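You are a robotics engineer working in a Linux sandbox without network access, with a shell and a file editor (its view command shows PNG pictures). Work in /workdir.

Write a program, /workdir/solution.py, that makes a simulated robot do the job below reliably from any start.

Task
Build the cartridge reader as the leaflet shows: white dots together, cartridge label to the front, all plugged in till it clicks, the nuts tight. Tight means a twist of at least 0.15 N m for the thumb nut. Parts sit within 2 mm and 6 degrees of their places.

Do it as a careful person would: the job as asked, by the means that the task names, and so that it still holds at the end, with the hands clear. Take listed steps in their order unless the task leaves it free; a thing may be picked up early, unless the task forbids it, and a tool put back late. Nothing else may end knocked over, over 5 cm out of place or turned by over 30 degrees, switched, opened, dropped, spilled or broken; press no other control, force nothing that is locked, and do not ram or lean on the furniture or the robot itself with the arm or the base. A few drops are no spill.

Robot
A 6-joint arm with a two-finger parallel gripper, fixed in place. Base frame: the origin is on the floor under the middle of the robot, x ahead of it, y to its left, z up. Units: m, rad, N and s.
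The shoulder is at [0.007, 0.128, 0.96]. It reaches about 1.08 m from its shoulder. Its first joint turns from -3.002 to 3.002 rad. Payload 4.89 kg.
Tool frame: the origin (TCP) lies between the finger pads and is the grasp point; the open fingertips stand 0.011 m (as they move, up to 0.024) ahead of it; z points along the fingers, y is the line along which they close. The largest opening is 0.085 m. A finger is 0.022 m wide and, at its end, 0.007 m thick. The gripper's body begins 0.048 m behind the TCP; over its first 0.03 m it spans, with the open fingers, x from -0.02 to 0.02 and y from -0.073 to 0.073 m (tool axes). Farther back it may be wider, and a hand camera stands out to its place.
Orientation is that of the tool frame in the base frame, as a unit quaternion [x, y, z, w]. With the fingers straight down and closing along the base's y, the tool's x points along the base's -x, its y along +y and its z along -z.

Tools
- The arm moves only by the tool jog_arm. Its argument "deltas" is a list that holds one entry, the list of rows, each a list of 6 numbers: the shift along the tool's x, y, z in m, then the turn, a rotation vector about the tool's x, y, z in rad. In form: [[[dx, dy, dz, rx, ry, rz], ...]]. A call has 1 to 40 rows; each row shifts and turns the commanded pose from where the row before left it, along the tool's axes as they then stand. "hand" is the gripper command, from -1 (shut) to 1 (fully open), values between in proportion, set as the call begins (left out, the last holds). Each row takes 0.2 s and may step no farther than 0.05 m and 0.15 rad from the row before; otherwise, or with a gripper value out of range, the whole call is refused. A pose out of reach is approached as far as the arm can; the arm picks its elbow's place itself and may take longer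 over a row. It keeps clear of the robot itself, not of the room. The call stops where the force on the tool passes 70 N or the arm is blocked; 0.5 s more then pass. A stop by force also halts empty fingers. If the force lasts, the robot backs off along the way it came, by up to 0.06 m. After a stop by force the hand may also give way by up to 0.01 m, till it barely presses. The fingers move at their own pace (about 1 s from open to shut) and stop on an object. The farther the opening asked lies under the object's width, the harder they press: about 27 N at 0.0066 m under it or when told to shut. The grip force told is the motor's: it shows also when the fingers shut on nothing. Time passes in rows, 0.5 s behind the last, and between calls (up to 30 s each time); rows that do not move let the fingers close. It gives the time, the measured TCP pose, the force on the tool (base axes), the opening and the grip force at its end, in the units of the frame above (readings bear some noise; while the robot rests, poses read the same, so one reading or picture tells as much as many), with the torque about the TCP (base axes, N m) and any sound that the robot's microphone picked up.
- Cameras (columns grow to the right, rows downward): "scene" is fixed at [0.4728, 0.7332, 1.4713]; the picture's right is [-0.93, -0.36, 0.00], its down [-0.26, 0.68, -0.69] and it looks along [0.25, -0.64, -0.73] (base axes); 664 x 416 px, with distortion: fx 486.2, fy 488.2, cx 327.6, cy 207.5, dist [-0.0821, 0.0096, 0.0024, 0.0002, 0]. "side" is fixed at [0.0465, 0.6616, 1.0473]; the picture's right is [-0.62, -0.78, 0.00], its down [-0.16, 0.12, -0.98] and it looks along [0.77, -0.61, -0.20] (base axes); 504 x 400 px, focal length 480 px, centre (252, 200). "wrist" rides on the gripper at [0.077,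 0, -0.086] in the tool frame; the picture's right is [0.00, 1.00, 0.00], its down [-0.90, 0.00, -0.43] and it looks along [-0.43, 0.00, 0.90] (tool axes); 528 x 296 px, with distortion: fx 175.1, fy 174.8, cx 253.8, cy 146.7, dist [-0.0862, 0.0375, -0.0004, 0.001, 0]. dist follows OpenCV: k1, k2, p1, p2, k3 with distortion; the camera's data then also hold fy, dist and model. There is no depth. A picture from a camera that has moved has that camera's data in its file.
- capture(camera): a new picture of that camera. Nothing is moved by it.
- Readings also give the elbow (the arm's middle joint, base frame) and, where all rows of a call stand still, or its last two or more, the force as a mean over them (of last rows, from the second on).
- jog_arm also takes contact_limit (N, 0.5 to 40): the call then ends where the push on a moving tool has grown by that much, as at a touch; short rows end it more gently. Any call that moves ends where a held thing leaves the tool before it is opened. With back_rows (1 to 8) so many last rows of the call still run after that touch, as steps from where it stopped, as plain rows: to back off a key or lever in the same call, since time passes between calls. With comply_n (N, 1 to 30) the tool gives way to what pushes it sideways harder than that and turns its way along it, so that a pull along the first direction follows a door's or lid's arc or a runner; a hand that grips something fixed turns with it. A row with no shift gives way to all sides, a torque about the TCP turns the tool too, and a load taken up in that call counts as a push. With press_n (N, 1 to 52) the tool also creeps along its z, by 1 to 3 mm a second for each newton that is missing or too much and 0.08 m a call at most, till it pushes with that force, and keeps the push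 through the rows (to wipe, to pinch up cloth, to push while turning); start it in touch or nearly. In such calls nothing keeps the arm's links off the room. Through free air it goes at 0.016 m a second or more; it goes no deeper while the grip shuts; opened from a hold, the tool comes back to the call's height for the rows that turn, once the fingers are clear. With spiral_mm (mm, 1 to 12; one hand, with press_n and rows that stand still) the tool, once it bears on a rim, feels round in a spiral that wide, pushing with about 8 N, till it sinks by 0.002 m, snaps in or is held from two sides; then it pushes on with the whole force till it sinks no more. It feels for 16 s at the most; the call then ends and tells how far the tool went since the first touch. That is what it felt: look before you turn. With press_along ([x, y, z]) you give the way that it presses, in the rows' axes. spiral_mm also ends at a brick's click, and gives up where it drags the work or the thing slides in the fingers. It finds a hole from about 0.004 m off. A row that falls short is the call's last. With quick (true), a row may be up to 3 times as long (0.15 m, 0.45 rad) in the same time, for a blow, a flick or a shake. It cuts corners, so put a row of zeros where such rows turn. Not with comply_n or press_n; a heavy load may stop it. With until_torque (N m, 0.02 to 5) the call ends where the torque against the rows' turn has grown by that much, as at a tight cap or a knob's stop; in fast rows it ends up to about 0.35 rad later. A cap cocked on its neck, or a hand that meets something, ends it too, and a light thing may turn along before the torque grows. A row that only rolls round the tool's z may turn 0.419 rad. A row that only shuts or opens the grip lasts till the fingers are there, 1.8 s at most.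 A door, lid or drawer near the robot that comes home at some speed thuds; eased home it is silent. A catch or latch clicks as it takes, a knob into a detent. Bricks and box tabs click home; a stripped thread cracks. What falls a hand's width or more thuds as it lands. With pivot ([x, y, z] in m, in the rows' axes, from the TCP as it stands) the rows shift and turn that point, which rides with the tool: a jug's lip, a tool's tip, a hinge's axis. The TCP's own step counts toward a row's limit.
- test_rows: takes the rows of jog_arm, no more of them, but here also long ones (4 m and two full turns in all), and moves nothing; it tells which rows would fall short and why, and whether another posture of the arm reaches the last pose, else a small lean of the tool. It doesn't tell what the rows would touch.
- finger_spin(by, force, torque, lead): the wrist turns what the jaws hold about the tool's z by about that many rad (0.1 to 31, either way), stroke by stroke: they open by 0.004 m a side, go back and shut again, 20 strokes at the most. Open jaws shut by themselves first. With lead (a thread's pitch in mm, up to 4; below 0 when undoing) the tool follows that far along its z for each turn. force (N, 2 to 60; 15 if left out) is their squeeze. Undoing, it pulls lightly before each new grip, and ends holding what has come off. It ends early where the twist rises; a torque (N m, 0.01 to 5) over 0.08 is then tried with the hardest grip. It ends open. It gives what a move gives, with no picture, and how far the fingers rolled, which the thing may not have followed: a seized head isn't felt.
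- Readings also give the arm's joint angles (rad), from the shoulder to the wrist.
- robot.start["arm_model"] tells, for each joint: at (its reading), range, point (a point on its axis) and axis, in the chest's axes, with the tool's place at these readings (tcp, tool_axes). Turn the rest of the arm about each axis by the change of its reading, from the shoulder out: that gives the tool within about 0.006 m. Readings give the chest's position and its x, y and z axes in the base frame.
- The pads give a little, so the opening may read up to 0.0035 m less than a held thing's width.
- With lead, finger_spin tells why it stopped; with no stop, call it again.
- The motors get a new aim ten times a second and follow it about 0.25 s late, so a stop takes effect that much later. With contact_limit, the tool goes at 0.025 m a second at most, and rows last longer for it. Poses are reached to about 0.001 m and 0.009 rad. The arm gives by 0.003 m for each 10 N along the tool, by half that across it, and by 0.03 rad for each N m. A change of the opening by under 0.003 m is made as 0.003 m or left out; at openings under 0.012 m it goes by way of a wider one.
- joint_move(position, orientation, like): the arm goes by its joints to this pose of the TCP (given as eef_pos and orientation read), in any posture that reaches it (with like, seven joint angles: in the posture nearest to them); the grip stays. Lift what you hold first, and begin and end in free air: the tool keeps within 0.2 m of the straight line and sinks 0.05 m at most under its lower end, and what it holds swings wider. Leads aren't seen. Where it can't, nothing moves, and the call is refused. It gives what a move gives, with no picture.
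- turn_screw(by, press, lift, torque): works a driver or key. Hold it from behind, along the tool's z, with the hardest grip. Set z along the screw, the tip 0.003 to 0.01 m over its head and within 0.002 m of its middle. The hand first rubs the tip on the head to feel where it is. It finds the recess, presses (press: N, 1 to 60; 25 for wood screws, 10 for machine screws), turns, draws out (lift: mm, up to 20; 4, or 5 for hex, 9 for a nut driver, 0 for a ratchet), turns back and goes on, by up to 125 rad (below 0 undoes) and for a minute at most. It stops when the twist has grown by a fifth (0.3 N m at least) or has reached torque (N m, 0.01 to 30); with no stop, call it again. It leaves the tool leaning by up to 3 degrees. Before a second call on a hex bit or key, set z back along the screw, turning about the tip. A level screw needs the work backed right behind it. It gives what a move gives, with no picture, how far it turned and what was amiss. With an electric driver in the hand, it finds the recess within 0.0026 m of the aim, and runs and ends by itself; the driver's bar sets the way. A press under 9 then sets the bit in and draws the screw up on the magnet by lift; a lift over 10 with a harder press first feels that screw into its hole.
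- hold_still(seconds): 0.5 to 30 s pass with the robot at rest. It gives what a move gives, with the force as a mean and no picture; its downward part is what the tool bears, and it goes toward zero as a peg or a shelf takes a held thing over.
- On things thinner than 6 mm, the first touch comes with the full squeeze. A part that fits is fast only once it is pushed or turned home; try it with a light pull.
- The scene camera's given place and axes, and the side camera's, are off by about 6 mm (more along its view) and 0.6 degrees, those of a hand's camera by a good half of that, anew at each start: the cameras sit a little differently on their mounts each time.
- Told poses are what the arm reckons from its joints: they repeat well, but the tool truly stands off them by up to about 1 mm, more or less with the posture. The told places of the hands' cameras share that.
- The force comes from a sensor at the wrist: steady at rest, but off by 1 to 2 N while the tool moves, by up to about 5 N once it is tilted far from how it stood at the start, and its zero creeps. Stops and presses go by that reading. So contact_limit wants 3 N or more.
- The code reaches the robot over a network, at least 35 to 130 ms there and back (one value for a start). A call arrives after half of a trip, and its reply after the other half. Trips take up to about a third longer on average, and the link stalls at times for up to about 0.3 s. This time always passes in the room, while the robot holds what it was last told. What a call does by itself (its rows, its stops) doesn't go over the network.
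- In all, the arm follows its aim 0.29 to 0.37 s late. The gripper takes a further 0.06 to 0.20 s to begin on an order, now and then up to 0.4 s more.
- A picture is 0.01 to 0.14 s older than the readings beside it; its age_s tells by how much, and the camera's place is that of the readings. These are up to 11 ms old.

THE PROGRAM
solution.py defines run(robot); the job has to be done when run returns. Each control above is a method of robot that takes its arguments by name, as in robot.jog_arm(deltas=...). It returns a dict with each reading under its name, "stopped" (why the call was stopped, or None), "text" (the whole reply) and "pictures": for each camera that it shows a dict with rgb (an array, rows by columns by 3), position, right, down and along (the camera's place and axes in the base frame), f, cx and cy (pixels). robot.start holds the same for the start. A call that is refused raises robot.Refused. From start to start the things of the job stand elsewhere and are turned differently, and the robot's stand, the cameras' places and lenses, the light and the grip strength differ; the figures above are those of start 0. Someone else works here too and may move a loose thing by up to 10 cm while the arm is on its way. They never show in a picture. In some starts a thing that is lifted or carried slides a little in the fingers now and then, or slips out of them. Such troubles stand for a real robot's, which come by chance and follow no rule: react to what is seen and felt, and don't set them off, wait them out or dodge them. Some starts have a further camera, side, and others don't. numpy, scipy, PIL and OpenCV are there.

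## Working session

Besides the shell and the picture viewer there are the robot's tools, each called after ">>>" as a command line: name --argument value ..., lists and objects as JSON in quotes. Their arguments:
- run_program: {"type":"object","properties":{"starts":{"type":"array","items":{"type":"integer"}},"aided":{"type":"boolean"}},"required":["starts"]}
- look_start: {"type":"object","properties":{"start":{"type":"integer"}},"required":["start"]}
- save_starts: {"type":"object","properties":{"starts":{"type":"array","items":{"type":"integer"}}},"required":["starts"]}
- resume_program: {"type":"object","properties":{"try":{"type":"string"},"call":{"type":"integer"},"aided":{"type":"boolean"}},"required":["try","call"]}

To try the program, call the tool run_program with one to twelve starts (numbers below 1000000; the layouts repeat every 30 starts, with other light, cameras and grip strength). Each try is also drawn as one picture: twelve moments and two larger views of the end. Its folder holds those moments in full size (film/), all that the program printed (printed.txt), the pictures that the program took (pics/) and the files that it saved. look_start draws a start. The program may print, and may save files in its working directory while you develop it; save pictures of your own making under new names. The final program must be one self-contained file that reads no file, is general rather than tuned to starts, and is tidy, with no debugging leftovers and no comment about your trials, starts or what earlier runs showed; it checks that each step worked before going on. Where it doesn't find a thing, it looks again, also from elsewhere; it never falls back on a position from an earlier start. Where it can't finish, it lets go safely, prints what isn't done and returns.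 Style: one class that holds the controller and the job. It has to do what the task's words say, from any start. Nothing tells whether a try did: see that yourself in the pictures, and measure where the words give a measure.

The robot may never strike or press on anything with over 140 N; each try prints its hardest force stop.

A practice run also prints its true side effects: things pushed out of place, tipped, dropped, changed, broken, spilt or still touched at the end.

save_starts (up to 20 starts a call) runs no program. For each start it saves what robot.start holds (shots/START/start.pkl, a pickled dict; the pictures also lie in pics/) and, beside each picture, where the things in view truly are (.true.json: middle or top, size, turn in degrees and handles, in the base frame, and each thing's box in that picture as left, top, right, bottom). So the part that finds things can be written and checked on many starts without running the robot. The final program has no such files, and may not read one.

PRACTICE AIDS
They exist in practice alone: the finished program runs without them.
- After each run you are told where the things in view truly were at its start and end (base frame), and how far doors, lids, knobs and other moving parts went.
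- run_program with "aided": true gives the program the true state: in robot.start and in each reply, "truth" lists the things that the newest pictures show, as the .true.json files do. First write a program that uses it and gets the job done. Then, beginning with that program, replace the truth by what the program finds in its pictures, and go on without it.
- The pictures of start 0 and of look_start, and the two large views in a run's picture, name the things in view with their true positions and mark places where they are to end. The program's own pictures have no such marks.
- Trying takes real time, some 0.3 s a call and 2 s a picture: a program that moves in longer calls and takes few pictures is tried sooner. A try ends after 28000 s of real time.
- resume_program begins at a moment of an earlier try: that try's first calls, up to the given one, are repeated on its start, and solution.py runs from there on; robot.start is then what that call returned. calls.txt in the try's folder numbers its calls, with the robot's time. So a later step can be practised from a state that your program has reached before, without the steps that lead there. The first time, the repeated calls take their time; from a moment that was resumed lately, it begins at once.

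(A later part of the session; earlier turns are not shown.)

```bash
cd /workdir && wc -l head.py job.py dev.py solution.py && cat mk.sh
```

```text
   446 head.py
   727 job.py
    69 dev.py
  1243 solution.py
  2485 total
#!/bin/bash
# ./mk.sh            -> final program;  ./mk.sh "LAST=6;SKIP_SPIN=1;RESUME=('019_start1',3)" -> dev build
cd /workdir; cat head.py job.py > main.py
if [ -z "$1" ]; then cp main.py solution.py; else (cat main.py dev.py; echo "LAST=99;LENIENT=0;SKIP_SPIN=0;RESUME=None;$1") > solution.py; fi
python -c "import ast;ast.parse(open('solution.py').read())"
```

```bash
cd /workdir && cat job.py
```

```text
# Each kind is gripped across its x, with the fingertips at tips. It shows with at least that score, may slide in the
# fingers by play, goes that deep into its seat and takes that push to click.
Kind = namedtuple('Kind', 'tips width score play depth push')
KINDS = dict(
    spacer=Kind((0, 0, 1.5), 12.5, .55, 1.5, 46, 0), board=Kind((40, 0, 10.5), 16.5, .18, 0, 36, 0),
    chip=Kind((0, 0, 4.5), 16, .45, .6, 4, 24), display=Kind((0, 0, 6), 26.8, .2, .6, 7, 26),
    controller=Kind((0, 0, 5.5), 18.4, .18, .6, 7, 26), cover=Kind((0, 0, 26), 18.7, .28, 0, 35, 0),
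    nut=Kind((0, 0, 3), 20, .42, 1, 10, 0), knob=Kind((0, 0, 5), 19.5, .5, 1, 12, 20),
    cartridge=Kind((0, 0, 42), 9, .25, .8, 32, 25))
# The leaflet's steps: each part's place in the frame of the base, whose x points to the back.
STEPS = [*(('spacer', (x, y, 10)) for x, y, _ in STUDS), ('board', (0, 0, 12.9)), ('chip', (8, 42, 22)),
         ('chip', (-28, 42, 22)), ('display', (-30, -10, 23.5)), ('controller', (8, -10, 23.5)), ('cover', (40, 0, 21.2)),
         *(('nut', (x, y, 46)) for x, y, _ in STUDS), ('knob', (-12, -50, 48.5)), ('cartridge', (40, 0, 24.5))]
# Where a plug is tried, across and along its seat.
PROBES = [(0, 0), (.9, 0), (-.9, 0), (0, 1.3), (0, -1.3), (.9, 1.3), (-.9, -1.3), (.9, -1.3), (-.9, 1.3)]
BENCH = 744


class Unfinished(Exception):
    """The job can't go on."""


class Setback(Exception):
    """The part at hand has to be fetched anew."""


def hand_pose(place, heading, lean=0.):
    """The tool pointing down, turned to a heading and leant about its closing line."""
    return frame(place, heading, 180 + lean)


def shifted(pose, shift):
    return frame(shift) @ pose


def swing(place):
    """The first joint's angle with the tool above a place."""
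    x, y = place[0] - 60, place[1]
    return np.degrees(np.arctan2(y, x) - np.arcsin(133 / max(np.hypot(x, y), 200)))


def twist(pose):
    """The tool's heading away from the middle of the wrist's range."""
    return wrap(yaw_of(pose) - swing(pose[:3, 3]))


def overreach(pose):
    """By how much the arm would have to be longer for a pose."""
    x, y, z = carry(pose, [0, 0, -242]) - [60, 0, 960]
    return np.hypot(np.sqrt(max(x * x + y * y - 133 ** 2, 0)) - 100, z) - 803


def within_reach(pose, tip):
    """The tool's pose, leant outward about its fingertips where the arm wouldn't reach it from above."""
    tips = carry(pose, UP * tip)
    lean = nudged(frame(tips), np.r_[0, 0, 0, np.cross(tips, UP) / np.hypot(*tips[:2])]) @ frame(-tips)
    for _ in range(30):
        if max(overreach(pose), overreach(nudged(pose, [0, 0, -80, 0, 0, 0]))) > 0:
            pose = lean @ pose
    return pose


def apart(a, b):
    return np.hypot(*(a[:2, 3] - b[:2, 3]))


def grip_on(kind, side):
    """The tool's pose in the frame of a part that it grips."""
    return hand_pose(KINDS[kind].tips + UP * tip_ahead(KINDS[kind].width), side)


def squared(held, kind):
    """A part's pose in the tool's frame, once the pads have turned its sides flat against them."""
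    pivot = frame(carry(held, KINDS[kind].tips + UP * 4))
    turn = np.degrees(np.cross(held[:3, 0], [0, np.sign(held[1, 0]), 0]))
    return nudged(pivot, np.r_[0, 0, 0, turn]) @ np.linalg.inv(pivot) @ held


def level_grip(kind, part):
    """For a round part that leans or lies: an upright grip, from which leaning the hand stands the part up."""
    half = MODELS[kind][0][2] / 2
    middle, axis, tilt = carry(part, UP * half), part[:3, 2], tilt_of(part)
    heading = np.degrees(np.arctan2(-axis[1], -axis[0]))
    if abs(wrap(heading - swing(middle))) > (90 if tilt > 60 else 155):
        heading, tilt = heading + 180, -min(tilt, 180 - tilt)
        tilt = 180 + tilt if tilt < -60 else tilt
    part = frame(middle, heading, -tilt, 0) @ frame(UP * -half, -90)
    return part, hand_pose(middle + UP * 19, heading) @ frame((5 if tilt > 60 else 0, 0, 0))


def grips(kind, part, yaw):
    """The ways to grip a part: its pose, turned from yaw in steps if it is round, and the tool's."""
    if kind not in ROUND:
        return [(part, part @ grip_on(kind, side)) for side in (90, -90)]
    if tilt_of(part) > 1:
        return [level_grip(kind, part)]
    parts = [frame(part[:3, 3], yaw + turn) for turn in range(0, 360, 15)]
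    parts = [part for part in parts if abs(twist(part @ grip_on(kind, 90))) < 98]
    return [(part, part @ grip_on(kind, 90)) for part in parts]


def finger_sweep(tool, width, opening):
    """Points on the underside of the room that the fingers and their links take while they close to a width."""
    tips = [(x, y, 0) for x in np.linspace(-11, 11, 9) for y in np.linspace(width / 2 + 1, opening / 2 + 7.5, 6)]
    links = [(x, opening / 2 + y, -z) for x in np.linspace(-18, 18, 9)
             for y, z in ((11, 18), (14, 36), (19, 38), (24, 41), (28, 44), (32, 50), (33, 56))]
    side = np.array(tips + links) + UP * tip_ahead(width)
    return carry(tool, np.r_[side, side * [1, -1, 1]])


class Builder:
    """Moves the arm, finds the parts with the hand camera and builds the cartridge reader."""

    def __init__(self, robot):
        self.robot, self.reply = robot, robot.start
        self.aim, self.adrift, self.told = self.tool, True, ''
        self.eye, self.gains, self.gaps = np.zeros(9), np.ones(3, np.float32), []
        self.base = self.mat = None
        self.overview, self.surveys, self.struck_off, self.standing = [], 0, [], {}
        self.views, self.held, self.lost, self.bumps, self.slides = [], None, None, [], 0
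        self.done = []

    # The arm

    @property
    def tool(self):
        pose = frame(np.array(self.reply['eef_pos']) * 1000)
        pose[:3, :3] = Rotation.from_quat(self.reply['orientation']).as_matrix()
        return pose

    @property
    def opening(self):
        return self.reply['width'] * 1000

    def call(self, control, **arguments):
        self.reply = getattr(self.robot, control)(**arguments)
        self.told += self.reply['text']
        if self.reply['stopped'] or 'out of reach' in self.reply['text'] or {'press_n', 'lead'} & set(arguments):
            self.aim, self.adrift = self.tool, True
        if self.held and (self.opening < KINDS[self.held.kind].width - 5 or 'left the tool' in self.reply['text']):
            self.aim, self.adrift, self.lost = self.tool, True, (self.tool @ self.held.pose)[:3, 3]
            raise Setback('it slipped out of the fingers')
        return not self.reply['stopped']

    def move(self, goal, stride=45, opening=None, **options):
        """Goes straight to the goal, turning the wrist within its range. Tells whether it got there."""
        ends = np.array([self.aim, goal])
        headings = [swing(pose[:3, 3]) + twist(pose) for pose in ends]
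        leans = Rotation.from_matrix([(pose @ hand_pose(0, heading).T)[:3, :3] for heading, pose in zip(headings, ends)])
        way, lean = np.linalg.norm(np.diff(ends[:, :3, 3], axis=0)), np.degrees((leans[0].inv() * leans[1]).magnitude())
        rolls_only = way + lean + 180 - tilt_of(goal) < 1e-4
        count = int(max(way / stride, (np.ptp(headings) + lean) / (23 if rolls_only else 8))) + 1
        poses = []
        for share in np.linspace(0, 1, count + 1):
            pose = frame([1 - share, share] @ ends[:, :3, 3])
            pose[:3, :3] = Slerp([0, 1], leans)(share).as_matrix()
            poses.append(pose @ hand_pose(0, np.interp(share, [0, 1], headings)))
        rows = [(step_between(a, b) * np.repeat([1e-3, np.pi / 180], 3)).round(7).tolist() for a, b in zip(poses, poses[1:])]
        rows.append([0.] * 6)
        if opening is not None:
            options['hand'] = opening / 42.5 - 1
        self.aim = goal
        return all(self.call('jog_arm', deltas=[rows[k:k + 38]], **options) for k in range(0, len(rows), 38))

    def settle(self, goal):
        """Goes to a pose close by in free air, exactly, also where a stop has left the aim uncertain."""
        if self.adrift:
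            self.move(goal)
            self.adrift = False
            try:
                self.call('joint_move', position=(goal[:3, 3] / 1000).tolist(), like=self.reply['joint angles'],
                          orientation=Rotation.from_matrix(goal[:3, :3]).as_quat().tolist())
            except self.robot.Refused:
                self.adrift = True
        elif np.abs(step_between(self.aim, goal)).max() > .01:
            self.move(goal)

    def travel(self, goal, opening=None):
        """Goes to a pose by a way on which the fingers and what they hold clear the studs."""
        hanging = 24 if self.opening < 80 or (opening or 85) < 80 else 12
        if self.held:
            hanging = max(hanging, self.held.pose[2, 3])
        level = (BENCH if self.base is None else self.base[2, 3]) + 70 + hanging
        if apart(self.aim, goal) > 3 or abs(wrap(yaw_of(goal) - yaw_of(self.aim))) > 5:
            if self.aim[2, 3] < level - .1:
                self.move(shifted(self.aim, UP * (level - self.aim[2, 3])), 30)
            self.move(shifted(goal, UP * max(level - goal[2, 3], 0)), opening=opening)
        elif opening is not None:
            self.move(goal, opening=opening)
        self.settle(goal)

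    def feel(self, goal, limit=6):
        """Goes gently to the goal or to the first touch. Tells how far short it ends."""
        self.move(goal, 5, contact_limit=limit)
        return np.linalg.norm(self.tool[:3, 3] - goal[:3, 3])

    def press(self, force, **options):
        """Pushes straight down."""
        self.call('jog_arm', deltas=[[[0.] * 6] * 8], press_n=force, press_along=(-self.aim[2, :3]).tolist(), **options)

    def set_opening(self, opening):
        self.call('jog_arm', deltas=[[[0.] * 6]], hand=min(opening, 85) / 42.5 - 1)

    def let_go(self):
        """Opens a little and draws the fingers back along their length."""
        if self.held:
            width, self.held = KINDS[self.held.kind].width, None
            if self.opening < width + 5 or self.reply['grip_force'] > 5:
                self.set_opening(max(self.opening, width) + 6.5)
            self.move(nudged(self.aim, [0, 0, -35, 0, 0, 0]), 12)

    # Seeing

    def look(self):
        picture = self.robot.capture(camera='wrist')['pictures']['wrist']
        self.gaps.append(np.array(picture['position']) * 1000 - (self.tool @ MOUNT)[:3, 3])
        return make_view(picture, np.mean(self.gaps, 0), self.opening, self.eye, self.gains)

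    def look_from(self, pose):
        while overreach(pose) > 0:
            pose = shifted(pose, -5 * pose[:3, 3] * [1, 1, 0] / np.hypot(*pose[:2, 3]))
        self.travel(pose, None if self.opening > 80 else 85)
        return self.look()

    def look_around(self, place, height=82):
        """Four views of a place, one from each side."""
        above = np.r_[place[:2], self.base[2, 3] + height]
        turns = [-135, -45, 45, 135][::-1 if twist(self.aim) > 0 else 1]
        self.views = [self.look_from(hand_pose(above, swing(above) + turn)) for turn in turns]
        return self.views

    def has(self, kind):
        return any(name == kind for name, _ in self.done)

    def relief(self, points, least=0):
        """The height of the known things under points; only of those that are at least that wide."""
        things = [('mat', self.mat), ('base', self.base), *self.standing.items()]
        things += [(kind, self.base @ frame(place)) for kind, place in self.done]
        height = np.full(points.shape[:-1], self.mat[2, 3] - 4)
        for kind, pose in things:
            local = carry(np.linalg.inv(pose), points)[..., :2]
            for outline, low, high, *_ in MODELS.get(kind, []) + BULK.get(kind, []):
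                under = ((local > outline.min(0) - 1.2) & (local < outline.max(0) + 1.2)).all(-1)
                if np.ptp(outline, axis=0).min() >= least:
                    height = np.where(under, np.maximum(height, pose[2, 3] + max(low, high)), height)
        return height

    def find_base(self):
        """Finds the base roughly, from high above the bench."""
        for x, y in ((600, 90), (500, -150), (500, 300), (700, -150), (700, 300)):
            view = self.look_from(hand_pose([x, y, BENCH + 356], 0, -8))
            if min(view.shades['mat'].mean(), view.shades['table'].mean()) < .01:
                continue
            self.gains = self.gains * colour_balance(view)
            found = search([self.look()], 'base', np.array([x + 130., y, BENCH]), (280, 330))
            if found and found[0][0] > .65:
                self.base = frame(found[0][1][:3, 3], wrap(2 * yaw_of(found[0][1])) / 2)
                return
        raise Unfinished("the base wasn't found")

    def calibrate(self):
        """Works out how the hand camera truly sits, from views of the board's rings."""
        for _ in range(3):
            rough = self.locate('board')[:3, 3]
            place, views = rough + UP * 9, list(self.views)
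            for turn, angle, lean, height in ((-60, 40, -30, 107), (0, 10, 0, 150), (60, 40, -30, 107), (90, 15, 0, 87)):
                pose = hand_pose(place + UP * height, swing(place) + turn, lean)
                camera = carry(pose, [77, 0, -86]) - place
                back = frame(yaw=yaw_of(pose))[:3, 0] * camera[2] * np.tan(np.radians(angle))
                views.append(self.look_from(shifted(pose, -back - camera * [1, 1, 0])))
            for _, pose in search(views[:4], 'board', rough, (20, 20))[:1]:
                if self.read_board(views, pose, np.array([5, 5, 5, .5, .5, .5, 1, 1, 1])) is not None:
                    return
            self.eye[:] = 0
        raise Unfinished("the hand camera couldn't be checked against the board")

    def read_board(self, views, pose, eye_slack=None):
        """The board's exact pose by its rings and dots, or None where they don't agree."""
        for reach in (18, 8, 3, 2):
            marks = [mark for view in (views[:4] if reach > 8 else views) for mark in board_marks(view, pose, reach)]
            if len(marks) < 6:
                return None
            pose, self.eye[:], miss = adjust(marks, pose, np.full(6, 10), eye_slack)
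        return pose if miss < .5 and len(marks) >= 3 * len(views) else None

    def measure_base(self):
        """Finds the bare base exactly, with its yellow strip at the front."""
        solids = MODELS['base']
        for _ in range(3):
            views = self.look_around(self.base[:3, 3], 112)
            starts = [frame(pose[:3, 3], yaw_of(pose) + turn) for turn in (0, 180)
                      for _, pose in search(views, 'base', self.base[:3, 3], (40, 40))[:1]]
            strips = [shade_plans(views, ['brass'], pose @ frame((-59, 0, 10)), (8, 30), 1.).mean() for pose in starts]
            if max(strips, default=0) < .2:
                self.find_base()
                continue
            start = starts[np.argmax(strips)]
            self.base = fit(patches_of(views, solids, start), solids, start, (5, 5, 5, 0, 0, 3), (3, 2, 1, 1, .5, 0, 0)).pose
            if self.track_base([]):
< truncated lines 301-428 >
... return free
        top = UP * solids[-1][1]
        return best([frame(carry(free, top) - top, yaw_of(free))], (3, 3, 1, 0, 0, turn))

    def spot(self, kind, seat):
        """The pose of a part that the latest views show at its seat or just over it, or None."""
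        if kind in PLATES:
            return self.measure(kind, seat)
        if kind in PINS:
            poses = [read_dot(self.views, kind, shifted(seat, UP * rise), (5, 5, 5, 0, 0, 0)) for rise in (0, 4)]
            return next((pose for pose in poses if pose is not None), None)
        score, pose = max((pair for rise in (0, 5) for pair in search(self.views, kind, seat[:3, 3] + UP * rise, (8, 8), False)),
                          key=lambda pair: pair[0], default=(0, seat))
        self.note('score', kind, round(score, 2))
        if score < KINDS[kind].score * .8:
            return None
        solids = [MODELS[kind][0], (disc(4), 9.8, 45)] if kind == 'spacer' else MODELS[kind]
        start = frame(pose[:3, 3], yaw_of(seat))
        return fit(patches_of(self.views, solids, start), solids, start, (3, 3, 3, 0, 0, 0)).pose

    def inspect(self, kind, place):
        """Looks at the work and follows the base. Tells the part's pose if it is at its place or just over it."""
        self.look_around(self.base[:3, 3], 112)
        self.track_base(self.done)
        pose = self.spot(kind, self.base @ frame(place))
        if pose is None:
            return None
        if kind in ('spacer', *PLATES):
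            self.track_base([*self.done, (kind, place)])
        off = step_between(self.base @ frame(place), pose)
        self.note('sits', kind, pose, off[[0, 1, 2, 5]].round(1))
        return pose if np.hypot(*off[:2]) < 2.5 and abs(off[5]) < 6 else None

    def note(self, *what):
        pass

    # Handling

    def choose_grip(self, kind, part):
        """The grip for which the fingers have most room: the part's pose, the tool's, and whether it is a square one."""
        width = KINDS[kind].width
        points, bare = room_map(self.views, frame(part[:3, 3]), 50, 'ground')
        own = np.abs(carry(np.linalg.inv(part), points)[..., :2]) < np.abs(corners(MODELS[kind][0])[:, :2]).max(0) + 5
        clutter = points[(cv2.morphologyEx(bare, cv2.MORPH_CLOSE, np.ones((3, 3), np.uint8)) == 0) & ~own.all(-1)]
        options, tip = [], tip_ahead(width)
        for pose, square in grips(kind, part, yaw_of(self.mat)):
            for offset, lean in product((0, 4, -4, 8, -8), (0, 14, -14) if kind in PINS else (0,)):
                tool = within_reach(square @ frame((offset, 0, tip), 0, lean) @ frame(UP * -tip), tip)
                sweep = finger_sweep(tool, width, width + 10)
                rise = max(0, (self.relief(sweep) + 1.2 - sweep[:, 2]).max())
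                low = sweep[sweep[:, 2] < sweep[:, 2].min() + 10]
                gap = np.linalg.norm(low[:, None, :2] - clutter[:, :2], axis=-1).min(initial=6)
                bumped = sum(apart(tool, bump) < 3 and abs(wrap(2 * (yaw_of(tool) - yaw_of(bump)))) < 50 for bump in self.bumps)
                plain = np.allclose(tool, square) and rise < 1.5
                cost = 1.5 * rise + 2 * (not plain) + (abs(offset) + abs(lean)) / 10 - gap / 2 + 4 * bumped + abs(twist(tool)) / 100
                options.append((cost, pose, shifted(tool, UP * rise), plain))
        return min(options, key=lambda option: option[0])[1:]

    def still_there(self, kind, part):
        view = self.look()
        if kind == 'board':
            return len(board_marks(view, part, 3)) >= 2
        found = search([view], kind, carry(part, UP * 5) - UP * 5, (5, 5), False)
        self.note('still', kind, round(found[0][0], 2) if found else 0)
        return bool(found) and found[0][0] > KINDS[kind].score / 2

    def grasp(self, kind, part):
        """Closes the fingers on a part that has just been measured. Tells whether the grip is a square one."""
        width = KINDS[kind].width
        part, goal, square = self.choose_grip(kind, part)
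        clear = max(self.base[2, 3] + 94 - goal[2, 3], 30)
        self.travel(nudged(goal, [0, 0, -clear, 0, 0, 0]), width + 10)
        self.lost = part[:3, 3]
        if not self.still_there(kind, part) and not any(apart(goal, bump) < 3 for bump in self.bumps):
            self.bumps.append(goal)
            raise Setback("it isn't where it was")
        if self.feel(goal) > 3:
            self.bumps.append(goal)
            self.move(nudged(self.aim, [0, 0, -20, 0, 0, 0]))
            raise Setback('the fingers met something')
        planned = np.linalg.inv(goal) @ part
        reached = step_between(planned, np.linalg.inv(self.tool) @ part)
        self.set_opening(0)
        self.note('gripped', kind, part, square, round(self.opening, 1), step_between(part @ grip_on(kind, 90), goal).round(0))
        self.held = SimpleNamespace(kind=kind, home=self.aim, pose=squared(nudged(planned, [0, *reached[1:3], 0, 0, 0]), kind))
        if abs(self.opening - width) > 3:
            self.bumps.append(goal)
            raise Setback('the grip missed it')
        self.lost = None
        if kind in PLATES:
            return True
        self.held.seen = self.see_hold()
        off = np.full(6, np.inf) if self.held.seen is None else step_between(self.held.pose, self.held.seen)
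        self.note('first', kind, off[:2].round(1))
        if abs(off[0]) > .9 or abs(off[1]) > 2 or abs(self.opening - width) > 1.5:
            return False
        self.held.pose = nudged(self.held.pose, off * [0, .5, 0, 0, 0, 0])
        return square

    def see_hold(self):
        """The held part's pose in the tool's frame, as the hand camera sees it, or None."""
        kind, view = self.held.kind, self.look()
        pose = view.tool @ self.held.pose
        if kind == 'board':
            for reach in (12, 3, 2):
                marks = board_marks(view, pose, reach)
                if len(marks) < 2:
                    return None
                pose = adjust(marks, pose, np.array([.5, 3, 2, 5, 1, 1]))[0]
        elif kind == 'cover':
            pose = read_cover([view], pose, np.array([.3, 3, 1, 3, 1, .5]))
        elif kind in PINS:
            pose = read_dot([view], kind, pose, (5, 5, 0, 0, 0, 0))
        else:
            pose = fit(patches_of([view], MODELS[kind], pose), MODELS[kind], pose, (0, 2, 0, 0, 0, 0)).pose
        return None if pose is None else np.linalg.inv(view.tool) @ pose

    def free_spot(self, near, front_only):
        """A place on the mat with room around it."""
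        points, bare = room_map(self.views, frame([*near[:2], self.mat[2, 3]]), 180, 'mat')
        bare[np.abs(self.relief(points) - self.mat[2, 3]) > 1] = 0
        room = cv2.distanceTransform(np.pad(bare, 1), cv2.DIST_L2, 5)[1:-1, 1:-1] * 2
        worth = np.minimum(room, 36) - np.linalg.norm(points - near, axis=-1) / 25
        if front_only:
            worth -= np.maximum(carry(np.linalg.inv(self.mat), points)[..., 0] + 125, 0) / 2
        return points[np.unravel_index(worth.argmax(), worth.shape)]

    def put_down(self, goal):
        self.travel(shifted(goal, UP * 12))
        self.feel(shifted(goal, UP * -.5), 4)
        self.note('set down', self.held.kind, goal @ self.held.pose)
        self.lost = (goal @ self.held.pose)[:3, 3]
        self.let_go()

    def relocate(self):
        """Stands the held part on a free, flat place on the mat."""
        kind, held = self.held.kind, self.held.pose
        lean = np.degrees(np.arctan2(held[0, 2], -held[2, 2]))
        steep = kind in ROUND and lean > 40
        spot = self.free_spot(self.tool[:3, 3], steep)
        if kind in ROUND:
            heading = swing(spot) + (150 if swing(spot) > 0 else -150) * steep
            goal = hand_pose(spot, heading, np.clip(lean, -15, 55 if steep else 15))
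        else:
            goal = frame(spot, yaw_of(self.aim @ held)) @ np.linalg.inv(held)
        outline = carry(goal @ held, np.concatenate([corners(solid) for solid in MODELS[kind]] + [np.zeros((1, 3))]))
        lowest = np.r_[outline, finger_sweep(goal, self.opening, self.opening)][:, 2].min()
        self.put_down(shifted(goal, spot - [*(goal @ held)[:2, 3], lowest]))

    def fetch(self, kind):
        """Takes a part of that kind so that it sits square in the fingers."""
        for tries in range(6):
            rough = self.locate(kind)
            self.standing.pop(kind, None)
            part = self.measure(kind, rough)
            if part is None:
                self.lost = rough[:3, 3]
                continue
            self.note('found', kind, part)
            if kind != 'cartridge':
                self.standing.update(('cartridge', pose) for pose in self.sightings(self.views, 'cartridge', part[:3, 3], (90, 90))[:1])
            square = self.grasp(kind, part)
            self.move(shifted(self.aim, UP * 15), 8)
            flat = all(tilt_of(pose) < 1 for pose in [part] + (self.rests(kind, part) if kind in PINS else []))
            if kind in (*PLATES, 'cartridge') or (square or tries > 2) and flat and part[2, 3] < self.mat[2, 3] + 3:
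                return
            self.relocate()
        raise Setback("it couldn't be taken squarely")

    def bring(self, seat):
        """Holds the part just over its seat's mouth. Tells the tool's pose with the part seated."""
        kind = self.held.kind
        if kind in ROUND:
            seat = frame(seat[:3, 3], yaw_of(self.aim @ self.held.pose) - twist(self.aim))
        goal = seat @ np.linalg.inv(self.held.pose)
        if kind in PLATES and apart(self.aim, goal) > 20:
            self.travel(frame(self.base[:3, 3] + UP * (75 + self.held.pose[2, 3])) @ shifted(self.aim, -self.aim[:3, 3]))
        self.travel(shifted(goal, UP * (KINDS[kind].depth + 9)))
        seen = self.see_hold()
        self.note('slide', kind, seen is not None and step_between(self.held.pose if kind in PLATES or self.held.seen is None else self.held.seen, seen).round(1))
        if kind in PLATES:
            self.held.pose = self.held.pose if seen is None else seen
        elif self.slides < 4 and self.held.seen is not None:
            if seen is None or np.abs(step_between(self.held.seen, seen)).max() > KINDS[kind].play:
                self.slides += 1
                self.put_down(self.held.home)
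                raise Setback('it slid in the fingers')
        return seat @ np.linalg.inv(self.held.pose)

    def height_over(self, goal):
        return self.tool[2, 3] - goal[2, 3]

    def slide_on(self, goal):
        """Lowers the held part over its stud or studs. Tells whether it is down, or for a nut, down to the thread."""
        kind = self.held.kind
        self.settle(shifted(goal, UP * (KINDS[kind].depth + 5)))
        self.feel(shifted(goal, UP * -1), 4)
        self.note('touch', kind, self.height_over(goal))
        for _ in range(2):
            if self.height_over(goal) > 7:
                self.press(8, spiral_mm=4 if kind in ROUND else 3)
                self.note('spiral', kind, step_between(goal, self.tool).round(1))
        return self.height_over(goal) < (8.5 if kind == 'nut' else 7)

    def plug_in(self, goal):
        """Tries the held part around its seat with light pushes. Tells whether it went in."""
        kind, hover = self.held.kind, KINDS[self.held.kind].depth + 4
        for across, along in PROBES:
            aim = goal @ frame((along, across, 0))
            self.settle(shifted(aim, UP * hover))
            self.feel(aim, 4)
            touch = self.height_over(goal)
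            self.note('touch', kind, step_between(goal, self.tool).round(1))
            self.press(13)
            self.note('pressed', kind, step_between(goal, self.tool).round(1))
            if self.height_over(goal) < max(2.4, min(touch, 9) - 1.5):
                return True
            hover = self.height_over(goal) + 4
            self.move(shifted(self.aim, UP * 4))
        return False

    def insert(self, seat):
        """Puts the held part into its seat, or back where it came from."""
        kind = KINDS[self.held.kind]
        goal = self.bring(seat)
        if not (self.plug_in if kind.push else self.slide_on)(goal):
            self.move(shifted(self.aim, UP * (kind.depth + 9 - self.height_over(goal))), 5)
            self.put_down(self.held.home)
            raise Setback("it wouldn't go into its place")

    def push_home(self):
        for more in (0, 6, 12):
            if 'snap' not in self.told:
                self.press(KINDS[self.held.kind].push + more)

    def tighten(self):
        self.held = None
        for _ in range(6):
            if 'rose to the torque' not in self.told:
                self.call('finger_spin', by=31, lead=.8, torque=.22)
        self.move(shifted(self.aim, UP * 35), 12)

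    # The job

    def install(self, kind, place):
        """Puts a part of that kind in its place, makes it fast and checks it."""
        resting, pushes, self.lost, self.bumps, self.slides = None, 0, None, [], 0
        for _ in range(10):
            self.told = ''
            try:
                if resting is None:
                    self.fetch(kind)
                else:
                    self.grasp(kind, resting)
                if resting is None or kind in ('spacer', *PLATES):
                    self.insert(self.base @ frame(place))
                if kind == 'nut':
                    self.tighten()
                elif KINDS[kind].push:
                    self.push_home()
                    pushes += 1
            except Setback as setback:
                print(f'Another try at the {kind}: {setback}.')
            self.let_go()
            resting = self.inspect(kind, place)
            if self.accept(kind, np.inf if resting is None else resting[2, 3] - self.base[2, 3] - place[2], pushes):
                self.done.append((kind, place))
                self.note('done', kind, self.base @ frame(place))
                return
            if self.lost is None:
                self.lost = carry(self.base, place)
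        raise Unfinished(f"the {kind} couldn't be put in its place")

    def accept(self, kind, height, pushes):
        """Whether a part is home, by what was heard and felt and by its height over its seat."""
        if KINDS[kind].push:
            return 'snap' in self.told or pushes > 2 and height < .6
        if kind == 'nut':
            return 'rose to the torque' in self.told and height < 1.2
        return abs(height) < 2

    def prepare(self):
        self.find_base()
        self.survey()
        self.calibrate()
        self.measure_base()
        self.list_standing()

    def build(self):
        try:
            self.prepare()
            for kind, place in STEPS:
                self.install(kind, place)
        except Unfinished as trouble:
            print(f'Stopped: {trouble}. Not in place:', ', '.join(kind for kind, _ in STEPS[len(self.done):]))
        self.move(shifted(self.aim, UP * 80))


def run(robot):
    Builder(robot).build()
```

```bash
cd /workdir && sed -n 298,432p job.py
```

```text
            start = starts[np.argmax(strips)]
            self.base = fit(patches_of(views, solids, start), solids, start, (5, 5, 5, 0, 0, 3), (3, 2, 1, 1, .5, 0, 0)).pose
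            if self.track_base([]):
                self.mat = self.base
                return
        raise Unfinished("the base's studs weren't found")

    def track_base(self, things):
        """Follows the base with these things on it: by the uppermost plate, else by its studs. Tells whether it could."""
        for kind, place in [thing for thing in things if thing[0] in PLATES][-1:]:
            pose = self.measure(kind, self.base @ frame(place))
            down = pose is not None and pose[2, 3] < self.base[2, 3] + place[2] + 2 and tilt_of(pose) < 1.5
            if down:
                base = frame([*carry(pose, np.negative(place))[:2], self.base[2, 3]], yaw_of(pose))
                self.note('track', 'base', kind, step_between(self.base, base)[[0, 1, 5]].round(2), round(pose[2, 3] - base[2, 3] - place[2], 1))
                self.base = base
            return down
        base, found = self.base, []
        for _ in range(2):
            base = fit(patches_of(self.views, MODELS['base'], base), MODELS['base'], base, (5, 5, 0, 0, 0, 3), (3, 2, 1, .5)).pose
        for stud in STUDS:
            spaced = any(np.allclose(place[:2], stud[:2]) for _, place in things)
            solids = [(disc(13.2), 10, 19.8), (disc(4), 19.8, 55)] if spaced else [(disc(4), 10, 55)]
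            found.append(fit(patches_of(self.views, solids, base @ frame(stud)), solids, base @ frame(stud), (2, 2, 0, 0, 0, 0)).pose[:3, 3])
        best = least_squares(lambda x: (carry(base @ frame((*x[:2], 0), x[2]), STUDS) - found).ravel(), np.zeros(3))
        agreed = np.abs(best.fun).max() < 1.2
        self.note('track', 'base', step_between(self.base, base @ frame((*best.x[:2], 0), best.x[2]))[[0, 1, 5]].round(2), np.abs(best.fun).max().round(2))
        if agreed:
            self.base = base @ frame((*best.x[:2], 0), best.x[2])
        return agreed

    def survey(self):
        """Takes pictures of the whole bench; each time from other places."""
        heading = (0, 25, -25)[self.surveys % 3]
        stations = [(x, y * side) for x, side in ((-160, 1), (-10, -1)) for y in (280, 0, -280)]
        camera = hand_pose(UP * 156, heading) @ frame((-77, 0, 0))
        self.overview = [self.look_from(self.base @ frame((x + 20 * (self.surveys % 2), y, 0)) @ camera) for x, y in stations]
        self.surveys, self.struck_off = self.surveys + 1, []
        self.list_standing()

    def list_standing(self):
        """Notes the tall loose parts, which the fingers have to stay clear of."""
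        self.standing = {kind: pose for kind in ('cover', 'cartridge') if not self.has(kind)
                         for pose in self.sightings(self.overview, kind, self.base[:3, 3], (220, 460))[:1]}

    def sightings(self, views, kind, middle, half):
        """Where the views show loose parts of a kind on the bench, the likeliest first."""
        found = [pose for score, pose in search(views, kind, np.r_[middle[:2], self.base[2, 3]], half) if score > KINDS[kind].score]
        if kind == 'cover':
            found = [(tube_contrast(views, pose), pose) for turn in (0, 180) for pose in (pose @ frame(yaw=turn) for pose in found)]
            return [pose for contrast, pose in sorted(found, key=lambda pair: -pair[0]) if contrast > 8]
        if kind == 'spacer':
            return [pose for pose in found if self.relief(pose[:3, 3], 100) < self.mat[2, 3] + 1]
        return found

    def strays(self, kind):
        """Where the latest views show loose parts of a kind on top of the work."""
        top = self.relief(self.base[:3, 3], 100)
        return [pose for score, pose in search(self.views, kind, np.r_[self.base[:2, 3], top], (75, 95), False)
                if score > KINDS[kind].score and self.relief(pose[:3, 3], 100) == top
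                and all(apart(pose, self.base @ frame(place)) > 9 for name, place in self.done if name == kind)]

    def locate(self, kind):
        """Hovers above a loose part of that kind, with four views of it at hand, and tells its rough pose."""
        last_survey = self.surveys + 3
        while True:
            if self.lost is not None:
                place, self.lost, strayed = self.lost, None, kind not in PLATES
            else:
                places = [pose[:3, 3] for pose in self.sightings(self.overview, kind, carry(self.base, [-10, 0, 0]), (220, 460))
                          if all(apart(pose, other) > 8 for name, other in self.struck_off if name == kind)]
                if not places:
                    if self.surveys == last_survey:
                        raise Unfinished(f"the {kind} wasn't found")
                    self.survey()
                    continue
                place, strayed = places[0], False
                self.struck_off += [(kind, frame(place))] * (self.mat is not None)
            for _ in range(3):
                self.look_around(place)
                found = strayed and self.strays(kind) or self.sightings(self.views, kind, place, (120, 120))
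                if not found:
                    break
                pose = min(found, key=lambda pose: apart(pose, frame(place)))
                if apart(pose, frame(place)) < 20:
                    self.struck_off += [(kind, pose)] * (self.mat is not None)
                    return pose
                place = pose[:3, 3]
            self.struck_off.append((kind, frame(place)))

    def rests(self, kind, pose):
        """The ways in which a part on pins may rest on the known things around a pose."""
        across, along = PINS[kind]
        feet = np.array([(x, y, 0 if abs(x) == across else 3.5)
                         for x in np.linspace(-across, across, 7) for y in np.linspace(-along, along, 21)])
        level, poses = frame(pose[:3, 3], yaw_of(pose)), []
        for shift in ((0, 0, 0), (3.5, 0, 0), (-3.5, 0, 0), (0, 3.5, 0), (0, -3.5, 0)):
            ground = self.relief(carry(level, feet + shift)) - feet[:, 2]
            height, *slopes = linprog([1, 0, 0], -np.c_[np.ones(len(feet)), feet[:, :2]], -ground, bounds=(None, None)).x
            pitch, roll = np.degrees(np.arctan(slopes)) * [-1, 1]
            rest = frame([*pose[:2, 3], height], yaw_of(pose), pitch, roll)
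            if all(np.abs(step_between(other, rest)).max() > 2 for other in poses):
                poses.append(rest)
        return poses

    def measure(self, kind, pose):
        """The exact pose of a part that the latest views show near a pose, or None."""
        if kind == 'board':
            return self.read_board(self.views, pose)
        if kind == 'cover':
            return read_cover(self.views, pose, np.full(6, 5))
        solids, turn = MODELS[kind], 0 if kind in ROUND else 6
        pose = frame([*pose[:2, 3], self.relief(pose[:3, 3], 100)], yaw_of(pose))
        patches = patches_of(self.views, solids, pose)

        def best(starts, slack):
            return min((fit(patches, solids, start, slack) for start in starts), key=lambda result: result.misfit).pose

        if kind in PINS:
            starts = [shifted(rest, -8 * rest[:3, 2] * [1, 1, 0]) for rest in self.rests(kind, pose)]
            return best(starts, (3, 3, .2, 0, 0, turn))
        starts = [pose]
        if kind == 'spacer':
            starts += [pose @ frame(UP * 9, yaw, 25) @ frame(UP * -9) for yaw in range(0, 360, 90)]
            starts += [pose @ frame(UP * 6.5, yaw, 90) @ frame(UP * -5) for yaw in range(0, 180, 45)]
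        elif pose[2, 3] > self.mat[2, 3] + 1:
            starts += [pose @ frame(UP * rise) for rise in (4, 8, 12)]
        free = best(starts, (3, 3, 3, 15, 15, turn))
        self.note('free', kind, free)
        if tilt_of(free) > 7:
            return free
        top = UP * solids[-1][1]
        return best([frame(carry(free, top) - top, yaw_of(free))], (3, 3, 1, 0, 0, turn))

    def spot(self, kind, seat):
```

```bash
cd /workdir && cat dev.py sh.sh && tail -3 solution.py
```

```text
import builtins, pickle, time as _time, traceback
_out = open('out.txt', 'w')
def print(*a): builtins.print(*a, file=_out, flush=True)
NAMES = dict(spacer='spacer', board='board', chip='chip', display='display', controller='controller', cover='cover', nut='nut', knob='knob', cartridge='cartridge')
HALF = dict(spacer=5, board=26.6, chip=4, display=6, controller=6.3, cover=17, nut=6, knob=7.5, cartridge=29)
PLAIN = ('mean force', 'time', 'eef_pos', 'orientation', 'ft_force', 'wrist_torque', 'width', 'grip_force', 'joint angles', 'elbow', 'chest position', 'chest axes', "joints allow a turn about the tool's z of")
class Dev(Builder):
    truth = None; calls = 0; shots = 0
    def call(self, control, **a):
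        self.calls += 1
        try: return super().call(control, **a)
        finally:
            r = self.reply
            x = [t[:70] for t in r['text'].split('\n') if t.split(':')[0] not in PLAIN]
            if x or 'press_n' in a: print('    %.0f #%d' % (r['time'], self.calls), control[:6], {k: v for k, v in a.items() if k not in ('deltas', 'press_along', 'like', 'position', 'orientation')}, self.tool[:3, 3].round(1), r['ft_force'], r['wrist_torque'], 'w%.1f' % self.opening, x)
    def look(self):
        self.calls += 1
        o = self.robot.capture(camera='wrist'); p = o['pictures']['wrist']; self.truth = o.get('truth')
        self.gaps.append(np.array(p['position']) * 1000 - (self.tool @ MOUNT)[:3, 3]); gap = np.mean(self.gaps, 0)
        with open('log.pkl', 'ab') as f:
            pickle.dump(dict(p, gap=gap, mat=self.mat, rgb=cv2.imencode('.png', p['rgb'])[1], tool=self.tool, opening=self.opening, eye=self.eye.copy(), gains=self.gains, truth=self.truth, call=self.calls, time=self.reply['time'], held=self.held and (self.held.kind, self.held.pose), base=self.base, done=list(self.done)), f)
        self.shots += 1
        return make_view(p, gap, self.opening, self.eye, self.gains)
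    def note(self, tag, kind, *what):
        text = []
        for w in what:
            if isinstance(w, np.ndarray) and w.shape == (4, 4):
                m = carry(w, [-40 * (kind == 'cover'), 0, HALF[kind]])
                text.append('%s yaw %.1f tilt %.1f' % (m.round(1), yaw_of(w), tilt_of(w)))
                T = [t for t in self.truth or [] if NAMES[kind] in t['name']]
                if T:
                    t = min(T, key=lambda t: np.linalg.norm(np.array(t['centre']) * 1000 - m))
                    text.append('| err %s yaw %.0f true tilt %s' % ((m - np.array(t['centre']) * 1000).round(1), 0 if kind in ROUND else wrap(yaw_of(w) - t['yaw'] - 90), t['tilt']))
            else: text.append(np.round(w, 1) if isinstance(w, float) else w)
        print('%.0f p%d' % (self.reply['time'], self.shots - 1), tag, kind, *text)
    def survey(self):
        print('%.0f p%d survey' % (self.reply['time'], self.shots)); super().survey()
    def accept(self, kind, height, pushes):
        ok = super().accept(kind, height, pushes) or SKIP_SPIN and kind == 'nut' and height < 7
        T = [t for t in self.truth or [] if NAMES[kind] in t['name']]
        if not ok:
            print('   NOT ACCEPTED', round(height, 1), [(carry(np.linalg.inv(self.base), np.array(t['centre']) * 1000).round(0), t['yaw'], t['tilt']) for t in T])
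        return ok
    def tighten(self):
        if not SKIP_SPIN: return super().tighten()
    def build(self):
        np.set_printoptions(suppress=True, linewidth=200)
        first = 0
        if RESUME:
            state = pickle.load(open('/workdir/runs/%s/state%d.pkl' % RESUME, 'rb')); first = RESUME[1]
            self.__dict__.update(state); self.overview = [make_view(*a[:3], self.eye, self.gains) for a in self.overview]
        try:
            for k, step in enumerate([self.prepare] + [lambda a=a: self.install(*a) for a in STEPS]):
                if k < first: continue
                if k > LAST: break
                state = {a: b for a, b in self.__dict__.items() if a not in ('robot', 'views', 'reply', 'overview')}
                state['overview'] = [(dict(rgb=np.uint8(np.round(v.rgb / self.gains)), right=v.told[:3, 0], down=v.told[:3, 1], along=v.told[:3, 2], position=v.told[:3, 3] / 1000, f=v.focal[0], fy=v.focal[1], cx=v.centre[0], cy=v.centre[1], dist=v.dist), 0, v.opening) for v in self.overview]
                pickle.dump(state, open('state%d.pkl' % k, 'wb'))
                print('== step', k, 'after call', self.calls, 'time %.0f cpu %.0f' % (self.reply['time'], _time.process_time()))
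                step()
                if k == 0: print('eye', self.eye.round(2), 'base', self.base[:3, 3].round(1), 'yaw %.2f' % yaw_of(self.base), list(self.standing))
            print('FINISHED')
        except Unfinished as trouble: print(f'Not finished: {trouble}.')
        except Exception: print(traceback.format_exc())
        self.held = None
        self.move(shifted(self.aim, UP * 80))
def run(robot): Dev(robot).build()
#!/bin/bash
# compact log view: sh.sh run start [from] [to]
sed -e "s/stopped in row [0-9]*: the force on the tool changed by as much as was aske/TOUCH/; s/stopped in row [0-9]*: it sank and bears again, or is held from two sides; /SANK/; s/the tool went since the first touch/went/; s/jog_ar //; s/'contact_limit'/lim/; s/'press_n'/P/; s/'spiral_mm'/sp/; s/  */ /g" runs/$1_start$2/out.txt | cut -c1-230 | sed -n "${3:-1},${4:-\$}p"
        self.move(shifted(self.aim, UP * 80))
def run(robot): Dev(robot).build()
LAST=99;LENIENT=0;SKIP_SPIN=0;RESUME=None;SKIP_SPIN=1
```

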